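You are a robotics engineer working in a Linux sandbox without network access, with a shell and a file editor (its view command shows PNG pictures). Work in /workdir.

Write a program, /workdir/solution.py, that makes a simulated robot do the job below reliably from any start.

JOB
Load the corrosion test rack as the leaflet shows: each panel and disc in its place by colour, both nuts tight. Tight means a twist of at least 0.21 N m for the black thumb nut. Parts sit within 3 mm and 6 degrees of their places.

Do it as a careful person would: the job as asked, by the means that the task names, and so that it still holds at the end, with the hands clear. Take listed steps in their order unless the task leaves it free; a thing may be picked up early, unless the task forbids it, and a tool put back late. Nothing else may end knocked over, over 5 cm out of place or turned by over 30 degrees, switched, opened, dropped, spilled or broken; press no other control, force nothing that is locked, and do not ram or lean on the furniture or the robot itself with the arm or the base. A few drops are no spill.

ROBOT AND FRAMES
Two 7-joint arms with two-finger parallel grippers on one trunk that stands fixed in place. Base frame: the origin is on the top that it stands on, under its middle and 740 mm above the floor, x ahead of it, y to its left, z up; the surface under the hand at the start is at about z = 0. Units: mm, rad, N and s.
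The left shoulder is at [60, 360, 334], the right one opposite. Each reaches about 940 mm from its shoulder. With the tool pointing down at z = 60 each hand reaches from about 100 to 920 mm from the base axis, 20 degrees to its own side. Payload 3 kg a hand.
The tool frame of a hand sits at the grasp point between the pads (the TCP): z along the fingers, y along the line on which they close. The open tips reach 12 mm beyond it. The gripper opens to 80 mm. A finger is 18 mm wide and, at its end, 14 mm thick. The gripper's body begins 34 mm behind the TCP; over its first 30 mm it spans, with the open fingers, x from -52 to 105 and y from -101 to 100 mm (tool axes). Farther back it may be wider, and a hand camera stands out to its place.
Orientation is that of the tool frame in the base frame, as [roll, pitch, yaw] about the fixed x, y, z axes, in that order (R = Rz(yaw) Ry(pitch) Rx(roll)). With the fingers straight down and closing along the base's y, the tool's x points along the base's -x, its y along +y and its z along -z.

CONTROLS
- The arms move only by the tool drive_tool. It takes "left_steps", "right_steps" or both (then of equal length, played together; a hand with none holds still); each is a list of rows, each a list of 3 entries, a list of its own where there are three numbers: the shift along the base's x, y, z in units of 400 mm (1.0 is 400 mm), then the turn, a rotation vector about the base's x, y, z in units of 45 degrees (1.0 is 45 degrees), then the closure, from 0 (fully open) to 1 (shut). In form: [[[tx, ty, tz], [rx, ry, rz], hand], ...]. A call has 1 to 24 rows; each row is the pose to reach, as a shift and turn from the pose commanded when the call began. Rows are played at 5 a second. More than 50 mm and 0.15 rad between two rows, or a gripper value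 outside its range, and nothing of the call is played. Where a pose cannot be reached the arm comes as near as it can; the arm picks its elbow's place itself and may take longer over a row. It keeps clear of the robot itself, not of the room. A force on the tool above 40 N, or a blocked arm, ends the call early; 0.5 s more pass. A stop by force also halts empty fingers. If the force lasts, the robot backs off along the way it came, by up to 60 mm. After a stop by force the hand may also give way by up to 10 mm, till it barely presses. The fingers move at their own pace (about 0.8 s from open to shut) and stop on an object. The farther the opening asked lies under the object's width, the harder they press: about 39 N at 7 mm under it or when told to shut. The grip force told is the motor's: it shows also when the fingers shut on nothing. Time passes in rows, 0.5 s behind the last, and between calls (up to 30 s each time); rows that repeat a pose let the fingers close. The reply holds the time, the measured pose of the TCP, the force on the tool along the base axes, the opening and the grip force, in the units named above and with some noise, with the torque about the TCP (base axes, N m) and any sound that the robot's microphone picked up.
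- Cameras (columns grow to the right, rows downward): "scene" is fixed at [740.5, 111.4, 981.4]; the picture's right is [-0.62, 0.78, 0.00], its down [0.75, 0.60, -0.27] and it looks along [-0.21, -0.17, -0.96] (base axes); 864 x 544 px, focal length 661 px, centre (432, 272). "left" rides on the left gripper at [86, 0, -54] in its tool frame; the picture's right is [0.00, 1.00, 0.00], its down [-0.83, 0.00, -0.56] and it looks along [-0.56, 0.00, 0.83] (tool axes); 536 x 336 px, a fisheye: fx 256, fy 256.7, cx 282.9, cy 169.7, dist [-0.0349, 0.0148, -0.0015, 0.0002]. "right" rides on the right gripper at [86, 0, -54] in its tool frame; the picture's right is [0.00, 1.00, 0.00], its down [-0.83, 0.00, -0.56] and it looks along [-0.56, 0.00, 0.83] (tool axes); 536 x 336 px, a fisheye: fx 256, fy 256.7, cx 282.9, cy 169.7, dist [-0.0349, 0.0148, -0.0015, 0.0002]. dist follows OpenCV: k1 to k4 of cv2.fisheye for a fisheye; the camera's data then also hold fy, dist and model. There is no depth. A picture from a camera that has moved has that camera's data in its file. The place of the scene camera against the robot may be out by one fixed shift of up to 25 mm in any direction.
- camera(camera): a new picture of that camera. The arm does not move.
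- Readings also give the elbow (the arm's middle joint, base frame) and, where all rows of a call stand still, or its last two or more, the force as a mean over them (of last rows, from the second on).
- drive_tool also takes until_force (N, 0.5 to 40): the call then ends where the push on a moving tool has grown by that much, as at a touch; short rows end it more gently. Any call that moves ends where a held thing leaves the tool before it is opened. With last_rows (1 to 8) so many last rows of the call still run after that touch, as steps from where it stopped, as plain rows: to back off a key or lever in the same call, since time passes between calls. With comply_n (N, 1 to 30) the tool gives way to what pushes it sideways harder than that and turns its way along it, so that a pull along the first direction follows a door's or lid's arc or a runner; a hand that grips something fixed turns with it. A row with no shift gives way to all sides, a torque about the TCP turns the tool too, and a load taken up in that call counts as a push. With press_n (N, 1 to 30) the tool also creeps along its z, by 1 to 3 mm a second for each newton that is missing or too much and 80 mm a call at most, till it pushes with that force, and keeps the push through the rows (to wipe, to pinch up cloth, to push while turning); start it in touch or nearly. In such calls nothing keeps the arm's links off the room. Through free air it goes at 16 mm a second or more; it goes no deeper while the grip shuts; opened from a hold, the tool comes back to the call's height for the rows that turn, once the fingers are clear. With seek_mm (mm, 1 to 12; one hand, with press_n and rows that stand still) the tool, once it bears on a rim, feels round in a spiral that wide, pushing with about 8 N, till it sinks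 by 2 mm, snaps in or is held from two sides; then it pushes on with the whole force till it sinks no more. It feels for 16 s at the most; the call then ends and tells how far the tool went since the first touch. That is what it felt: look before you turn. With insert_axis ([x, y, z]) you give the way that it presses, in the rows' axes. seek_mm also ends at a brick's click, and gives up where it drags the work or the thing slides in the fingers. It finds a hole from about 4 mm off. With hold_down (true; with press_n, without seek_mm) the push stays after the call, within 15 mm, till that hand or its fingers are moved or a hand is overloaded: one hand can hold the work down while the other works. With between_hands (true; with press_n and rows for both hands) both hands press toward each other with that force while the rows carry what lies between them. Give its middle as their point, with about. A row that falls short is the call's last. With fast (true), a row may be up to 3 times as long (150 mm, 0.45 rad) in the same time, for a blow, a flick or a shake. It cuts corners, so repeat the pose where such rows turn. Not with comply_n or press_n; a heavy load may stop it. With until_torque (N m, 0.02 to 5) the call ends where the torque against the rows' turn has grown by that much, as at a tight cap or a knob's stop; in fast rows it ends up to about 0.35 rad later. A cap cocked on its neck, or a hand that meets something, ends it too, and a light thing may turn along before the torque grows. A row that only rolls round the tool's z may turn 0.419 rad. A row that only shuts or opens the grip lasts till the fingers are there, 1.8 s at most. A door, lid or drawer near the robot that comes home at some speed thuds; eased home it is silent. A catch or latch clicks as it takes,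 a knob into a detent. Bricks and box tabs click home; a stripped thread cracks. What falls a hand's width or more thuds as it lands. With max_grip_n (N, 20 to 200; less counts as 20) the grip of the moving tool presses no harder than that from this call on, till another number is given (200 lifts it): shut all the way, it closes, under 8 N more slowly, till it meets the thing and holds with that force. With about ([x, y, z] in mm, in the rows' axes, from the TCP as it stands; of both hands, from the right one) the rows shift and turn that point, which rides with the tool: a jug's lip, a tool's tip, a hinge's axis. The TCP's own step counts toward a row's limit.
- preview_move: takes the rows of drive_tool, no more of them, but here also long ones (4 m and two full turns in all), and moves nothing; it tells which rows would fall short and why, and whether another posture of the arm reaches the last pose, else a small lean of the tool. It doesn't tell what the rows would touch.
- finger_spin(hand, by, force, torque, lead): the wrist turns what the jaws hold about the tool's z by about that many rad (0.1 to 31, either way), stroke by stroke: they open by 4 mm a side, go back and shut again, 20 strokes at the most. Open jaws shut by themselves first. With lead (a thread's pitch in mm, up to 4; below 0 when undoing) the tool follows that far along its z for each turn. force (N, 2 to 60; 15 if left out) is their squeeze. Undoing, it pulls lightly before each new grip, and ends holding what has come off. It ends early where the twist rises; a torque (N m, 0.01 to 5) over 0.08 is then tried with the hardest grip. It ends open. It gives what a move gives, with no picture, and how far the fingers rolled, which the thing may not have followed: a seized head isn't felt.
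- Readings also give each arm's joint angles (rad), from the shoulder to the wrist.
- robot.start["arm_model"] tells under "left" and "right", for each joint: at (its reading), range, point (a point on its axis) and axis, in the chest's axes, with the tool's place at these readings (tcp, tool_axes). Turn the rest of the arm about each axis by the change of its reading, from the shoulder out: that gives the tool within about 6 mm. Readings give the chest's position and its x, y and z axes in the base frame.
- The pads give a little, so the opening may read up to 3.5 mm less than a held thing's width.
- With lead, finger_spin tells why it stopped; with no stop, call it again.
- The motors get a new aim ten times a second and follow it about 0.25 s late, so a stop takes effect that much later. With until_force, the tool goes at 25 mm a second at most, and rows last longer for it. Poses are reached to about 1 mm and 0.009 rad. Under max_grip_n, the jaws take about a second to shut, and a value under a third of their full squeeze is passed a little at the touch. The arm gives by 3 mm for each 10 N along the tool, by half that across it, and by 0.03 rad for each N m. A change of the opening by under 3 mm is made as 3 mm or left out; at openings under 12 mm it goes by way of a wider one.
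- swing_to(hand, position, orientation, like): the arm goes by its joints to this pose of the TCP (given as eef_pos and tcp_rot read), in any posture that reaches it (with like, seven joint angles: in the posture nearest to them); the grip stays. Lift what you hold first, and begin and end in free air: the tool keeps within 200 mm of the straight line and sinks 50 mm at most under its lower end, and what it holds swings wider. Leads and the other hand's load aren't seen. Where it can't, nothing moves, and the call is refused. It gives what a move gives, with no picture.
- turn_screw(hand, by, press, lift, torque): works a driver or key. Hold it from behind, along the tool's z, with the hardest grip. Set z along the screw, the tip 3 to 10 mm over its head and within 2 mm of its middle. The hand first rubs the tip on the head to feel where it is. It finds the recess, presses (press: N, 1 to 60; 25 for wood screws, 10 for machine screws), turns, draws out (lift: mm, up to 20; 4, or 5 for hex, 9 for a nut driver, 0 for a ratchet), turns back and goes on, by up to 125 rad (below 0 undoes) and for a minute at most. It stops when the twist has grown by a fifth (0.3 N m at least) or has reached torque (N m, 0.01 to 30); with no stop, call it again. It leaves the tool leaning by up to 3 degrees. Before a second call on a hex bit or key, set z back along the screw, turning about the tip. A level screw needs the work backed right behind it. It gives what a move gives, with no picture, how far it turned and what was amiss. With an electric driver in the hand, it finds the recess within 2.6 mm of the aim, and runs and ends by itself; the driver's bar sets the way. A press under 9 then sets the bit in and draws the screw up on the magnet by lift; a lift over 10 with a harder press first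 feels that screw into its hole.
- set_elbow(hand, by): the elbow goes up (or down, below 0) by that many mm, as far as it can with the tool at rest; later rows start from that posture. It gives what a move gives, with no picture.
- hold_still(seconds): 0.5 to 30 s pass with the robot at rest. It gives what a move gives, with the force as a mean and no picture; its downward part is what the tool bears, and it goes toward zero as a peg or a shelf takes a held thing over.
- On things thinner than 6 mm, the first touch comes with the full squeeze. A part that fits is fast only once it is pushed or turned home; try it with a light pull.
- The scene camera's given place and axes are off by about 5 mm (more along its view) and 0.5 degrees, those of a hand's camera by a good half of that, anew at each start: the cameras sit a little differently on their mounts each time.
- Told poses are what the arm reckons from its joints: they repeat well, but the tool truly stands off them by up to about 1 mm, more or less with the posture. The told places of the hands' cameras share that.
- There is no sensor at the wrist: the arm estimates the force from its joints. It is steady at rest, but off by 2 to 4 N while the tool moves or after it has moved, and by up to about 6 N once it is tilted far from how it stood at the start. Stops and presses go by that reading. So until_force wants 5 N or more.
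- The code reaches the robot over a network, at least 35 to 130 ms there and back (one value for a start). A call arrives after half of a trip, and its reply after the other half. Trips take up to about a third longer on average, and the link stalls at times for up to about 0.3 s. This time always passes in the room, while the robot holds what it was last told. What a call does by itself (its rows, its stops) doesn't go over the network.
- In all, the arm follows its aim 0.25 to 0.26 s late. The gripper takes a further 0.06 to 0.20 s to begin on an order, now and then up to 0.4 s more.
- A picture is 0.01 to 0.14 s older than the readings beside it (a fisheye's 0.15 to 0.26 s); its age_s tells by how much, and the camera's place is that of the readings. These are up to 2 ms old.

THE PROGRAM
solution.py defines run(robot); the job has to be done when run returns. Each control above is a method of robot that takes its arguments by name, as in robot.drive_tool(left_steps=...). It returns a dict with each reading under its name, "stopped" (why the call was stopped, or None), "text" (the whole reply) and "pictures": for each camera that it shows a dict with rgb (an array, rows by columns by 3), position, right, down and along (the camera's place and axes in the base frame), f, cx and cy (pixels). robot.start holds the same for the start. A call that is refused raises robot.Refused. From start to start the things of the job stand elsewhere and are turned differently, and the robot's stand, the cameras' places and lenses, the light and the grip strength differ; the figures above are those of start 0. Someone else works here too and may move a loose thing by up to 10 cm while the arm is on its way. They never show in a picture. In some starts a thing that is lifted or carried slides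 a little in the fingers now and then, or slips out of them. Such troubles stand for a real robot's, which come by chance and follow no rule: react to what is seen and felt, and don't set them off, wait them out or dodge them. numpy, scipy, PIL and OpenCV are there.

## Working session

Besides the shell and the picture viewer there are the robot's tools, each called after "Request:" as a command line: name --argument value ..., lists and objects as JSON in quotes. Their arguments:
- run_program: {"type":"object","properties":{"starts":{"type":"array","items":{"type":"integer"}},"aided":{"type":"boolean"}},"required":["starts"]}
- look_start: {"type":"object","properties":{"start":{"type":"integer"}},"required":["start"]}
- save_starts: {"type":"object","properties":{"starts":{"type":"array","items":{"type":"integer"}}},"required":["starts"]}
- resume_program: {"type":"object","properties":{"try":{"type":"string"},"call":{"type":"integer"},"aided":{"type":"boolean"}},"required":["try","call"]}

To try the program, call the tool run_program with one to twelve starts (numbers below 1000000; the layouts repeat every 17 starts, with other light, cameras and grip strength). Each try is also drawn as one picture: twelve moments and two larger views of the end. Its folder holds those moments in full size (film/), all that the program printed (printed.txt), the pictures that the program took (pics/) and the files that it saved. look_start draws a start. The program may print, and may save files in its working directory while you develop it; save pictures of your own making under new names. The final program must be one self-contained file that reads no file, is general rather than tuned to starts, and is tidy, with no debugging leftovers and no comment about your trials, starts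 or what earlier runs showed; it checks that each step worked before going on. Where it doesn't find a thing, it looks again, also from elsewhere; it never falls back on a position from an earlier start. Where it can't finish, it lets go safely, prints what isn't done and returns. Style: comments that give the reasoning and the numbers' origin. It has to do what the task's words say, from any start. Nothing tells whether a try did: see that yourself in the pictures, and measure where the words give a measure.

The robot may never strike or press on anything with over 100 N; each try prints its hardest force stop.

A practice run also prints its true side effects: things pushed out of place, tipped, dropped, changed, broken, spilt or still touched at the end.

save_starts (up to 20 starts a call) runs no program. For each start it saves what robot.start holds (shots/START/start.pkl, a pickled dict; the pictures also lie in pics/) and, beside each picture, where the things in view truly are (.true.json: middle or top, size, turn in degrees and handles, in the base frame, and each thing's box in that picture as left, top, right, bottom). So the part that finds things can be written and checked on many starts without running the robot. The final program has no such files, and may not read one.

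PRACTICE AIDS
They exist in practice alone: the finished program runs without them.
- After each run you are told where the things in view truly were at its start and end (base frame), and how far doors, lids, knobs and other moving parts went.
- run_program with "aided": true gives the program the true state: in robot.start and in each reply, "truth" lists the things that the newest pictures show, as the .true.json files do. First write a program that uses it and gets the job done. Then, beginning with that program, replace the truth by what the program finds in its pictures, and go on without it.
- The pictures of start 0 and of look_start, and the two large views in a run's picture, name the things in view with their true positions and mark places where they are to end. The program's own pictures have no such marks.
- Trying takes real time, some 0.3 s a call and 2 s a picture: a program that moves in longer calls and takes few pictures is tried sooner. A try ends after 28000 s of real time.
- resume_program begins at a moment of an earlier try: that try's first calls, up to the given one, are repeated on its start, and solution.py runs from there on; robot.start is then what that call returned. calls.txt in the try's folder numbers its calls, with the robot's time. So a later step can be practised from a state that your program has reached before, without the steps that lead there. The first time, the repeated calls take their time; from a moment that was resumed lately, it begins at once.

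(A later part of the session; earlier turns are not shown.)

```bash
cd /workdir
for s in 104 113; do echo == $s; grep -B9 -A3 'REFUSED' runs/036_start$s/log.txt | cut -c1-230; done
```

```text
== 104
#456 t800 drive l n7 until_force=9 p[483.8, -60.7, 124.6] F[0.1, -1.0, 1.3] T0.03 q[0.6, 0.5, 0.2, 2.0, -0.1, 0.7, -1.5] gap26.6/42 stopped in row 5: TOUCH 
>> LOWER black nut on stud 1 True
#457 t801 drive l n1  p[485.3, -59.9, 124.2] F[-1.1, -0.3, 1.2] T0.0 q[0.6, 0.5, 0.2, 2.0, -0.1, 0.7, -1.5] gap38.5/0  
#458 t802 drive l n2  p[485.0, -60.2, 126.4] F[-2.3, 0.0, -0.3] T-0.06 q[0.6, 0.4, 0.2, 2.0, -0.1, 0.7, -1.5] gap38.5/0  
#459 t867 finge l n0 by=31 lead=1.5 force=15 torque=0.33 p[484.2, -59.3, 121.8] F[-0.6, -0.1, 0.3] T0.07 q[-0.0, 0.7, 0.9, 2.0, -0.7, 0.8, -3.4] gap41.8/0  {'fingers rolled': 17.977, 'strokes': 7}
#460 t930 finge l n0 by=31 lead=1.5 force=15 torque=0.33 p[483.7, -60.7, 119.0] F[-1.9, -0.5, 0.3] T-0.04 q[-0.1, 0.7, 0.9, 2.0, -0.8, 0.8, -3.4] gap41.8/0  {'fingers rolled': 15.708, 'strokes': 6}
#461 t979 finge l n0 by=31 lead=1.5 force=15 torque=0.33 p[483.8, -61.1, 119.0] F[-0.2, -1.4, 0.1] T0.08 q[-0.0, 0.7, 0.9, 2.0, -0.7, 0.8, -3.0] gap41.6/0 the twist at the wrist rose to the torque asked for {'fingers rolled': 6.65
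#462 t981 drive l n23  p[484.9, -59.8, 118.8] F[-2.0, -1.4, 0.6] T-0.07 q[-0.4, 1.4, 1.5, 1.9, -1.5, 1.4, -3.6] gap38.5/0  
#463 t982 drive l n1  p[483.8, -60.8, 118.7] F[-3.7, 1.6, 2.4] T-0.07 q[-0.4, 1.4, 1.5, 1.9, -1.5, 1.4, -3.6] gap26.8/44  
#464 drive_tool REFUSED row 1 steps farther than a row can; nothing moved
>> PRINT Stopped: row 1 steps farther than a row can; nothing moved. Not done: black nut on stud 1, black nut on stud 2, tube in the socket, funnel on the tube.
#466 t984 drive l n5  p[484.1, -59.8, 223.9] F[-0.6, 0.2, 0.2] T0.22 q[-0.4, 1.5, 1.8, 1.9, -1.5, 1.7, -3.6] gap0.0/34 stopped in row 5: the held thing left the tool {'heard': 'thud'}
#468 t985 drive l n3  p[454.4, -59.7, 224.6] F[0.9, -0.9, 0.6] T-0.04 q[-0.4, 1.4, 1.7, 2.0, -1.4, 1.6, -3.6] gap0.0/34  
== 113
#619 t1405 drive r n7 until_force=9 p[499.2, -2.3, 123.8] F[1.2, -0.7, 0.8] T0.36 q[0.6, 0.4, 0.1, 2.2, -0.1, 0.6, -1.6] gap26.7/28 stopped in row 5: TOUCH 
>> LOWER black nut on stud 2 True
#620 t1406 drive r n1  p[499.2, -2.4, 123.7] F[1.3, -0.9, 0.0] T0.34 q[0.6, 0.4, 0.1, 2.2, -0.1, 0.6, -1.6] gap38.7/0  
#621 t1407 drive r n2  p[501.0, -3.6, 124.9] F[0.4, -0.5, 0.3] T0.37 q[0.6, 0.4, 0.1, 2.2, -0.0, 0.6, -1.7] gap38.7/0  
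#622 t1472 finge r n0 by=31 lead=1.5 force=15 torque=0.33 p[500.0, -2.7, 120.2] F[0.4, -0.5, 0.6] T0.14 q[1.3, 0.5, -0.6, 2.1, 0.4, 0.6, 2.1] gap41.7/0  {'fingers rolled': 19.722, 'strokes': 7}
#623 t1534 finge r n0 by=31 lead=1.5 force=15 torque=0.33 p[500.0, -2.8, 116.3] F[0.5, 0.2, -0.2] T-0.15 q[1.3, 0.5, -0.6, 2.1, 0.4, 0.7, 2.1] gap41.7/0  {'fingers rolled': 15.708, 'strokes': 6}
#624 t1574 finge r n0 by=31 lead=1.5 force=15 torque=0.33 p[500.0, -2.3, 116.5] F[0.0, 1.2, -0.4] T0.04 q[1.5, 0.6, -0.8, 2.1, 0.6, 0.7, 1.9] gap41.7/0 the twist at the wrist rose to the torque asked for {'fingers rolled': 3.962, 
#625 t1576 drive r n22  p[499.8, -2.1, 116.7] F[2.3, 0.5, -0.7] T0.04 q[1.9, 1.2, -1.4, 2.1, 1.3, 1.2, 2.1] gap38.7/0  
#626 t1577 drive r n1  p[500.3, -2.3, 116.7] F[5.4, 0.5, -0.8] T-0.12 q[1.9, 1.2, -1.4, 2.1, 1.3, 1.2, 2.1] gap26.7/29  
#627 drive_tool REFUSED row 1 steps farther than a row can; nothing moved
>> PRINT Stopped: row 1 steps farther than a row can; nothing moved. Not done: black nut on stud 2, tube in the socket, funnel on the tube.
#628 preview_move right hand would fall short: row 2 (row 2: the arm would meet the robot's body; short by 103.0 mm and 0.0 rad; another posture of the arm reaches the last pose)
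#629 preview_move right hand would fall short: row 1, 2 (row 1: the arm would meet the robot's body; short by 40.0 mm and 0.0 rad; another posture of the arm reaches the last pos
```

```bash
cd /workdir && grep -B22 -A0 'SEATED white panel' runs/036_start104/log.txt | cut -c1-200 | head -30; grep -c . runs/036_start104/log.txt; for f in runs/036_*/log.txt; do echo $f $(grep '>> twist' $f | cut -c10-) '|' $(grep -c 'SEATED.*False' $f) '|' $(grep 'LOWER.*False' $f | cut -c10-22| tr '\n' ';'); done
```

```text
#140 t338 drive r n4  p[244.0, 123.2, 104.9] F[-1.0, -1.0, -1.3] T0.05 q[0.7, 0.3, 0.5, 2.3, -0.3, 0.5, -0.9] gap3.1/43  
>> PICKED 0s white panel [244.1 123.6 48.1] z[-0.00 0.00 1.00] h44.8 H right stage None held [-0.2 0.0 27.2] z[-0.00 -0.00 -1.00] h-89.9
#142 t341 drive r n12  p[353.1, -87.9, 137.3] F[-3.0, -1.4, 0.5] T0.14 q[-0.2, -0.1, 0.9, 2.8, -1.3, 0.1, -0.4] gap3.1/43  
#143 camera right
>> sight [-0.2 -0.3 27.2] z[-0.00 -0.00 -1.00] h-90.1 agree 0.65 0.65 0.58 True rack [392.6 -17.7 0.0] z[0.00 0.00 1.00] h44.9 
#144 t343 drive r n5 until_force=9 p[358.0, -84.5, 119.8] F[-2.0, -0.8, 1.4] T0.0 q[-0.3, 0.1, 0.9, 2.7, -1.6, 0.2, -0.2] gap3.1/43  
#145 t344 drive r n2  p[357.9, -84.5, 119.9] F[-1.9, -0.8, 1.3] T0.0 q[-0.3, 0.1, 0.9, 2.7, -1.6, 0.2, -0.2] gap3.1/43  
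#146 t346 drive r n6 until_force=9 p[360.1, -80.9, 109.1] F[-2.6, -0.3, 1.0] T0.11 q[-0.2, 0.1, 0.9, 2.7, -1.6, 0.3, -0.1] gap3.1/43  
#147 t347 drive r n4 until_force=18 p[355.0, -76.4, 109.7] F[1.8, -6.0, 1.1] T0.07 q[-0.2, 0.1, 0.9, 2.7, -1.6, 0.3, -0.1] gap3.1/43  
#148 t349 drive r n7 until_force=18 p[367.3, -86.2, 105.7] F[0.6, -1.1, -1.6] T-0.21 q[-0.3, 0.2, 0.8, 2.6, -1.7, 0.1, -0.3] gap3.1/43  
#149 t350 drive r n2 until_force=18 p[368.0, -86.7, 105.3] F[-3.0, -0.5, -0.5] T-0.16 q[-0.3, 0.3, 0.8, 2.6, -1.7, 0.0, -0.3] gap3.1/43  
#150 t351 drive r n5 until_force=9 p[370.3, -84.3, 95.6] F[-1.8, -1.2, 0.6] T0.13 q[-0.3, 0.3, 0.8, 2.6, -1.8, 0.1, -0.2] gap3.1/43 stopped in row 5: TOUCH 
>> LOWER white panel in slot 2 True
#151 t353 drive r n1  p[370.3, -84.3, 95.5] F[-1.7, -1.1, 0.4] T0.14 q[-0.3, 0.3, 0.8, 2.6, -1.8, 0.1, -0.2] gap11.0/0  
#152 t354 drive r n2  p[370.3, -84.3, 95.5] F[-1.8, -0.9, 0.3] T0.14 q[-0.3, 0.3, 0.8, 2.6, -1.8, 0.1, -0.2] gap11.0/0  
#153 t356 drive r n4  p[359.7, -95.5, 137.6] F[-2.8, 1.0, -3.2] T-0.06 q[-1.0, 0.1, 1.5, 2.8, -1.2, 0.0, -0.7] gap11.0/0  
#155 t358 drive r n5  p[359.4, -95.2, 242.4] F[-1.5, -1.7, -1.1] T-0.17 q[-1.5, 0.7, 2.1, 2.8, -1.1, 0.6, -0.9] gap11.0/0  
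#156 t363 swing r n0 position=[428.91, -22.39, 380.0] orientation=[-3.14, 0.0, -1.63] like=[0.66, -0.18, 0.07, 2.14, 0.01, 1.17, -0.78] p[428.7, -22.7, 380.1] F[-0.2, -2.0, -0.8] T-0.07 q[0.6, -0.2, 0
#158 t366 drive r n12  p[376.0, -78.2, 156.8] F[1.3, -0.4, 0.7] T0.27 q[0.6, -0.0, 0.2, 2.6, 0.0, 0.7, 0.2] gap11.0/0  
#159 camera right
#161 t371 drive r n21  p[379.2, -79.0, 156.2] F[-1.6, 0.0, 1.1] T0.11 q[0.6, -0.0, 0.2, 2.7, -0.2, 0.5, -1.6] gap11.0/0  
#162 camera right
>> SEATED white panel in slot 2 2 [-0.17 -0.28 -0.16] [-0.14  0.58  0.04] 0.73 0.73 True
511
runs/036_start102/log.txt 0.32 0.29 | 0 |
runs/036_start103/log.txt 0.36 0.37 | 0 |
runs/036_start104/log.txt | 0 |
runs/036_start105/log.txt 0.41 0.33 | 0 | funnel on the;funnel on the;
runs/036_start107/log.txt 0.37 0.37 | 0 |
runs/036_start113/log.txt 0.31 | 0 |
runs/036_start115/log.txt 0.26 0.29 | 0 |
runs/036_start116/log.txt 0.37 0.36 | 0 |
runs/036_start117/log.txt 0.49 0.46 | 0 |
runs/036_start123/log.txt 0.23 0.36 0.32 | 0 | copper disc o;funnel on the;
runs/036_start125/log.txt 0.34 0.27 | 0 |
runs/036_start127/log.txt 0.35 0.51 | 0 | funnel on the;
```

```bash
cd /workdir && wc -l src/*.py && cat build.sh
```

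```text
   220 src/a_geometry.py
   223 src/b_kit.py
   207 src/c_view.py
   106 src/d_fit.py
   269 src/e_find.py
   193 src/f_arm.py
   172 src/g_plan.py
   743 src/h_job.py
  2133 total
#!/bin/bash
# usage: build.sh [extra files]
cd /workdir; cat src/*.py "$@" > solution.py; python3 -m py_compile solution.py
```

```bash
cd /workdir && cat src/h_job.py | head -420
```

```text
# ---------------------------------------------------------------- the job

# Out to the side and above the leaflet, where a hand is in the way of neither the other one nor its view.
PARKS = {"right": (380, -520, 330), "left": (380, 600, 330)}
# The force reading is off by up to 4 N in motion, and the loose rack slides from about 30 N on.
TOUCH, PUSH = 9, 8
# The jaws open this much beyond a part's width to let go of it.
RELEASE = 8
# The task asks for 0.21 N m. Measurements scatter by 0.06 N m, so two of them have to show a margin:
# the larger one if the grip is strong enough for that.
TIGHT, AMPLY_TIGHT = 0.25, 0.33


class Mishap(Exception):
    """A step went wrong in a way that a new attempt may mend. A part that went astray is near place."""

    def __init__(self, text, place=None):
        super().__init__(text)
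        self.place = place


class Hopeless(Exception):
    """The job can't be finished."""


class Job:
    def __init__(self, robot):
        self.robot = robot
        self.arms = [Arm(robot, side) for side in PARKS]
        mat = find_mat([View(picture) for picture in robot.start["pictures"].values()])
        self.bench = Bench(mat, [arm.shoulder for arm in self.arms])
        self.todo, self.done = list(leaflet_steps()), []
        self.parked = set()
        self.shunned = []   # tool poses at which a hand met something unseen
        self.denied = []    # places of the wrist to which the robot has found no way since the last move
        self.confirmed = None   # the part that was last found again where a doubtful picture had shown it

    # ---- getting about

    def other(self, arm):
        return self.arms[arm is self.arms[0]]

    def arms_for(self, place):
        """Both arms, first the one that has the place nearer to mid reach."""
        return sorted(self.arms, key=lambda arm: abs(np.linalg.norm((place - arm.shoulder)[:2]) - 420))

    def route(self, arm, goal, *then):
        """Poses that take a hand to goal over all that stands on the table, if it can go on through then; or None."""
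        wrist = apply(goal, WRIST)
        if (any(np.linalg.norm(twist_to(goal, bad) * [1, 1, 1, 40, 40, 40]) < 20 for bad in self.shunned)
                or sum(who is arm and np.linalg.norm(wrist - place) < 20 for who, place in self.denied) > 3):
            return None
        if self.other(arm).held is None:
            self.park(self.other(arm))
        if arm.wound:
            self.free(arm)
        paths = (arm.course(goal, height) for height in (self.bench.top() + 15, 290))
        path = next((path for path in paths
                     if all(distance(self.bench.walls, apply(pose, arm.bulk)).min() > 8 for pose in path[1:-1])), None)
        if path is None or arm.reaches([*path, *then]):
            return path
        stuck = all(who is not arm for who, _ in self.denied) and not arm.reaches(path[:1])
        self.denied.append((arm, wrist))
        if stuck:
            self.free(arm)
            return self.route(arm, goal, *then)
        return None

    def free(self, arm):
        """Swing a twisted or stuck arm back into its plain posture, high over the table: it may sink by 50 mm in that.

        An arm that is stretched, or has joints in line, can't go straight up; a step aside frees it.
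        """
        space, height = Space(self.bench), self.bench.top() + 90
        for aside in sorted(grid(60, 30), key=np.linalg.norm):
            start = shift(*aside) @ arm.aim
            path = [start, raised(start, max(0, height - arm.lowest(start)))]
            clear = not aside.any() or all(space.body_clear(pose, 5) and space.fingers_clear(pose, arm.gap, 5)
                                           for pose in steps_between(arm.aim, start, 10, 1))
            if clear and arm.reaches(path) and not arm.move(*path):
                out = unit(self.bench.within(start[:3, 3], 0, (50, -400), (200, 400)) - arm.shoulder)
                place = np.r_[arm.shoulder[:2] + 500 * unit(out[:2]), 380]
                arm.swing(tool(place, arm.bearing(place) + arm.mid_roll))
                break
        self.parked.discard(arm)
        self.check_grip(arm)

    def follow(self, arm, *poses, **options):
        self.parked.discard(arm)
        self.denied = []
        stopped = arm.move(*poses, **options)
        self.check_grip(arm)
        if stopped:
            self.shunned.append(poses[-1])
            raise Mishap(f"the {arm.side} hand was stopped on its way")

    def travel(self, arm, path):
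        self.follow(arm, *path)
        arm.tuck()

    def park(self, arm):
        if arm in self.parked:
            return
        goal = tool(self.bench.within(PARKS[arm.side], 190, (-np.inf, FENCES[0]), (np.inf, FENCES[1])))
        for stuck in (arm.wound, True):
            if stuck:
                self.free(arm)
            if not arm.move(*arm.course(goal, 290)):
                arm.tuck()
                self.parked.add(arm)
                return
        raise Hopeless(f"the {arm.side} hand can't get out of the way")

    # ---- looking

    def look(self, arm):
        view = arm.look()
        view.bench = self.bench
        return view

    def view_of(self, arm, target, span, yaw, lean, unlike=()):
        """A picture of target from span mm away, with the tool about at that yaw and lean; None out of reach.

        It is taken from another side than the views in unlike.
        """
        space = Space(self.bench)
        changes = sorted(itertools.product(range(-180, 180, 15), (0, -10, -20, 12, 24), (0, 80)),
                         key=lambda change: np.abs(change) @ [1 / 30, 1 / 10, 1 / 40])
        for more_yaw, more_lean, more_span in changes:
            pose = tool((0, 0, 0), yaw + more_yaw, lean + more_lean)
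            camera = pose @ arm.camera
            pose = shift(*(target - camera[:3, 3] - (span + more_span) * camera[:3, 2])) @ pose
            too_low = max(0, self.bench.top() + 15 - arm.lowest(pose))
            pose = shift(*(camera[:3, 2] * too_low / camera[2, 2])) @ pose
            new = all(angle((pose @ arm.camera)[:3, 3] - target, view.eye - target) > 25 for view in unlike)
            path = new and arm.room(pose) > 0.15 and space.body_clear(pose, 25) and self.route(arm, pose)
            if path:
                self.travel(arm, path)
                return self.look(arm)
        return None

    def views_round(self, target, span, yaws=None, lean=5):
        """Pictures of target from two sides, by the arm that holds something, else the better one that can."""
        views = []
        for arm in [arm for arm in self.arms if arm.held is not None] or self.arms_for(target):
            for yaw in yaws or [arm.bearing(target) + arm.mid_roll + roll for roll in (-55, 55)]:
                view = self.view_of(arm, target, span, yaw, lean, views)
                if not view:
                    break
                views.append(view)
                if len(views) > 1:
                    return views
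        return views

    def sweep(self, arm, yaw, lean):
        """Pictures of the arm's half of the table, from its end to the middle."""
        side, mat = np.sign(arm.shoulder[1]), self.bench.mat.pose
        views = [self.view_of(arm, apply(mat, (20, side * v, 0)), 380, heading(mat[:3, 0]) + yaw, lean)
                 for v in (430, 250, 70)]
        return [view for view in views if view]

    def survey(self):
        """Look over the table, calibrate both hand cameras on the rack, and list the parts."""
        bench, views = self.bench, []
        for arm in self.arms:
            # The panels on the left would be edge-on from straight above, so that half is seen aslant.
            seen = self.sweep(arm, *((0, 24) if arm.side == "right" else (180, 12)))
            if not views:
                self.locate_rack(seen[-1:])
            side = np.sign(arm.shoulder[1])
            middle = arm.bearing(bench.rack.place) + arm.mid_roll
            close = [self.view_of(arm, bench.rack.place + 40 * Z, 200, middle + side * roll, lean)
                     for roll, lean in ((70, 20), (-20, -10), (-110, 10))]
            close = [view for view in close if view]
            arm.mount, rack = calibrate(bench.rack, close)
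            if agreement(rack, close) < RACK_SURE:
                self.locate_rack(close)
                arm.mount, rack = calibrate(bench.rack, close)
            bench.rack = rack.at(levelled(rack.pose))
            arm.cast = bench.cast(seen + close)
            for view in seen + close:
                view.pose, view.cast = view.told @ arm.mount, arm.cast
            views += seen + close
        bench.lay_out(find_flat(bench.mat, views, 36, 3)[0].pose)
        self.take_stock(views)
        for yaw in (90, -90):
            if self.missing():
                views += [view for arm in self.arms for view in self.sweep(arm, yaw, 10)]
                self.take_stock(views)

    def locate_rack(self, views=()):
        """Find the rack, which may have been moved by 100 mm; in more pictures if these don't show it."""
        bench = self.bench
        rack, seen = find_flat(bench.rack, views, 130, 9, bench.loose)
        if seen < RACK_SURE:
            rack, seen = find_flat(bench.rack, self.views_round(bench.rack.place, 330), 150, 45, bench.loose)
        if seen < RACK_SEEN:
            raise Hopeless("the rack isn't found")
        bench.rack = rack

    def track_rack(self, views, *hiding):
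        """Follow the rack, which slides by some millimetres as parts go in; tells whether the views show it."""
        others = [*hiding, *self.bench.parts()]
        rack = slide(self.bench.rack, views, grid(7, 1), others)[0]
        rack = fit(rack, views, prior(np.eye(4), (5, 5, 0.7), (0.15, 0.15, 2)), others)
        if agreement(rack, views, others) < RACK_SEEN:
            return False
        self.bench.rack = rack.at(levelled(rack.pose))
        return True

    def missing(self):
        """How many parts of each kind and colour are still needed, but neither listed nor held."""
        needed = Counter((seat.part.kind, seat.part.colour) for seat in self.todo)
        held = [arm.held for arm in self.arms if arm.held is not None]
        return needed - Counter((part.kind, part.colour) for part in self.bench.loose + held)

    def take_stock(self, views, *area):
        """List the missing parts that the views show: coloured and large ones first, which no other resembles."""
        bench, missing = self.bench, self.missing()
        if missing and not any(holder.name == "white cup" for holder in bench.holders):
            missing[CUP, "white"] = 1
        for kind, colour in sorted(missing, key=lambda key: (key[1] not in HUES, -key[0].half)):
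            count = missing[kind, colour]
            for part, like in find_parts(kind, colour, count, views, bench, *area)[:count + 2]:
                if kind is CUP and like > SURE:
                    bench.holders.append(part)
                    break
                if self.missing()[kind, colour]:
                    # Only close pictures tell which way up a part is, and how it lies after a fall.
                    plain = kind.reversible and part.tilt < 5 and like > SURE and not area
                    part = part if plain else self.inspect(part)
                    if part:
                        bench.add(part)

    def inspect(self, part, taken=()):
        """The part as close pictures from two sides show it, with those already taken; None if they don't."""
        if part.kind is TUBE and 45 < part.tilt < 135:
            # A low look at each end tells which of them is open.
            views = self.views_round(part.place, 170, [heading(part.axis) + yaw for yaw in (15, 165)], lean=-18)
        else:
            views = self.views_round(part.place, 170)
        found = find_parts(part.kind, part.colour, 1, [*views, *taken], self.bench, part.place, 1.5 * part.kind.reach)
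        if not found or found[0][1] < SEEN:
            return None
        part = found[0][0]
        return part.at(part.pose @ turn(Y, 180)) if part.kind is TUBE and gaping(part, views) < 0 else part

    def search(self, place):
        """Look for the missing parts as far round a place as they are moved, or mostly roll."""
        place = self.bench.within(np.r_[place[:2], MAT_TOP], 60)
        self.take_stock(self.views_round(place, 340), place, 230)

    # ---- picking up

    def choices(self, seat):
        """The loose parts for the seat, first those that stand upright."""
        wanted = seat.part.kind, seat.part.colour
        for yaw in (None, 0, 120, -120):
            if yaw is not None:
                self.take_stock([view for arm in self.arms for view in self.sweep(arm, yaw, 15)])
            parts = [part for part in self.bench.loose if (part.kind, part.colour) == wanted]
            if parts:
                return sorted(parts, key=lambda part: part.tilt > 20)
        raise Hopeless(f"no {seat.part.name} is to be found")

    def seat_for(self, part):
        return next(seat for seat in self.todo if seat.part.kind is part.kind)

    def plans(self, part, seat, shifting=True):
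        """(arm, grasp, steepest): first the grasps in which the part can go straight to its seat.

        Then those from which it can be set down more upright, and with shifting those that just get
        it out of an awkward place; steepest is the tilt which it is then to stay under. A panel
        can't be stood up on the mat, so it is passed to the other hand instead.
        """
        space, spots = Space(self.bench, part), free_spots(self.bench, part.place, part)
        options = grasps(self.arms_for(part.place), part)

        def onward(arm, grasp, steepest):
            held, grip = grasp.held, grasp.grip
            if steepest is None:
                return self.seatings(arm, held, grip.width, seat, space)
            if part.kind is PANEL:
                return self.passings(arm, held, space)
            return self.set_downs(arm, held, grip.width, spots, steepest, space)

        aims = [None, part.tilt - 10] + [part.tilt + 25] * shifting
        for steepest, (margin, deep) in itertools.product(aims, ((4, True), (4, False), (1.5, False))):
            dead_ends = set()
            for arm, grasp in options:
                way_on = arm, tuple(np.round(grasp.held.axis, 1)), grasp.grip
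                fitting = grasp.grip is part.kind.grips[0] and angle(grasp.held.axis, -Z) < part.kind.askew
                if way_on in dead_ends or steepest is None and not fitting:
                    continue
                grasp = space.admit(grasp, margin, deep)
                if grasp and min(arm.room(grasp.pose), arm.room(raised(grasp.pose, 130))) > 0.1:
                    if next(onward(arm, grasp, steepest), None):
                        yield arm, grasp, steepest
                    else:
                        dead_ends.add(way_on)

    def seatings(self, arm, held, width, seat, space):
        """The tool poses with the held part in its seat, each with that in which it is about to enter."""
        goal = self.bench.rack.pose @ seat.part.pose
        for pose in placings(arm, held, goal, self.bench.rack.place):
            entering, over = (goal @ seat.entry(depth) @ inv(goal) @ pose for depth in (7, -max(10, sinkage(held))))
            if (space.lowest(pose, goal[:3, 2], seat, width + RELEASE) is not None and space.body_clear(entering, 4)
                    and min(arm.room(pose), arm.room(raised(over, 20))) > 0.1):
                yield pose, over

    def set_downs(self, arm, held, width, spots, steepest, space):
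        for spot in spots:
            for pose, rest in settings(arm, held, spot, steepest):
                if (space.body_clear(pose, 4) and space.fingers_clear(raised(pose, 0.5), width + RELEASE, 3)
                        and rest.distance(space.points).min() > 8
                        and min(arm.room(pose), arm.room(raised(pose, 130))) > 0.1):
                    yield pose, rest

    def passings(self, arm, held, space):
        taker = self.other(arm)
        for pose, grasp in meetings(arm, taker, held):
            if all(hand.room(at @ shift(z=-back)) > 0.15 and space.body_clear(at @ shift(z=-back), 15)
                   for hand, at in ((arm, pose), (taker, grasp.pose)) for back in (0, 70)):
                yield pose, grasp

    def recognise(self, part, views, listed):
        """The part as these last pictures show it, to about half a millimetre; it replaces the one listed."""
        self.bench.loose.remove(listed)
        others = self.bench.things()
        seen, like = settle(slide(part, views, grid(7, 1), others)[0], views, others)
        # Its colour is known by now, so clear edges will do: those of an empty place have a support below 0.2.
        if like < (LIKELY if listed is self.confirmed else SEEN) and agreement(seen, views, others) < 0.55:
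            self.confirmed = self.inspect(part, views)
            if self.confirmed:
                self.bench.add(self.confirmed)
                raise Mishap(f"the {part.name} doesn't lie as was thought")
            raise Mishap(f"the {part.name} is no longer where it was", part.place)
        self.bench.add(seen)
        return seen

    def pick(self, part, seat):
        """Take a part; returns the arm and the tilt under which the part has to be set down first, if at all.

        Returns None where no hand can take it.
        """
        # The hand that is about to take a panel sees it edge-on, so that is looked at beforehand.
        if part.kind is PANEL:
            part = self.recognise(part, self.views_round(part.place, 170), part)
        for arm, grasp, steepest in self.plans(part, seat):
            path = self.route(arm, grasp.above(45), grasp.pose)
            if path:
                break
        else:
            return None
        arm.opening = grasp.opening
        self.travel(arm, path)
        if part.kind is not PANEL:
            part = self.recognise(grasp.part, [self.look(arm)], part)
            grasp = Grasp(part, part.pose @ inv(grasp.held.pose), grasp.grip, grasp.opening)
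        self.bench.loose.remove(part)

        # On a thin part that lies flat every tenth counts, so there the fingertips feel for the top.
        tips = make_fingers(grasp.opening).at(grasp.pose).skin(10)
        feel = 3 * ((tips[:, 2] - self.bench.floor(tips)).min() < 2 and np.ptp(part.rim()[:, 2]) < 8)
        stopped = (arm.move(grasp.above(22), pace=25)
                   or arm.move(grasp.above(-feel), pace=3 if feel else 6, until_force=TOUCH))
        if stopped and arm.pose[2, 3] > grasp.pose[2, 3] + max(2.5, grasp.spare):
            self.shunned.append(path[-1])
            arm.move(grasp.above(45))
            raise Mishap(f"the fingers met something above the {part.name}", part.place)
        if not self.pinch(arm, grasp):
            arm.move(grasp.above(45))
            raise Mishap(f"the jaws didn't shut on the {part.name}", part.place)
        self.follow(arm, grasp.above(30), pace=12)
        return arm, steepest

    def pinch(self, arm, grasp):
        """Shut the jaws, and tell whether they have the part; if not, they open again."""
        arm.jaws(0, max_grip_n=grasp.part.kind.squeeze)
        # The pads give by up to 3.5 mm, and shut on nothing the jaws read 0.
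        if not max(grasp.grip.width - 4.5, 1.5) < arm.gap < grasp.grip.width + 1.3:
            arm.jaws(grasp.opening)
            return False
        # The jaws draw the part to their middle; along the pads it stays as it was met.
        missed = inv(arm.pose) @ grasp.pose
        missed[1, 3] = 0
        arm.held, arm.width = Part(grasp.part.kind, grasp.part.colour, missed @ grasp.held.pose), arm.gap
        return True

    def check_grip(self, arm):
        if arm.held is not None and arm.gap < max(arm.width - 3, arm.width / 2):
            name, arm.held = arm.held.name, None
            arm.jaws(30)
            raise Mishap(f"the {name} slipped out of the fingers", arm.pose[:3, 3])

    def let_go(self, arm, axis, by=45):
        arm.held = None
        arm.jaws(arm.width + RELEASE)
        arm.drive([arm.aim] * 2)
        arm.move(shift(*(by * axis)) @ arm.aim, pace=15)

    def set_down(self, arm, steepest=181):
        """Put the held part on a free spot of the mat, and see how it has come to rest."""
        space, spots, prospects = Space(self.bench), free_spots(self.bench, arm.pose[:3, 3]), {}

        def promising(option):
            rest = option[1]
            way = *np.round(rest.place / 40), *np.round(2 * rest.axis)
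            if way not in prospects:
                prospects[way] = any(self.plans(rest, self.seat_for(rest), shifting=False))
            return prospects[way] and rest.distance(space.points).min() > 22

        # Best so that a hand can bring it on from there, with room for a finger all round.
        first, second = (self.set_downs(arm, arm.held, arm.width, spots, steepest, space) for _ in range(2))
        for pose, rest in itertools.islice(itertools.chain(filter(promising, first), second), 80):
            path = self.route(arm, raised(pose, 20), pose)
            if path:
                break
```

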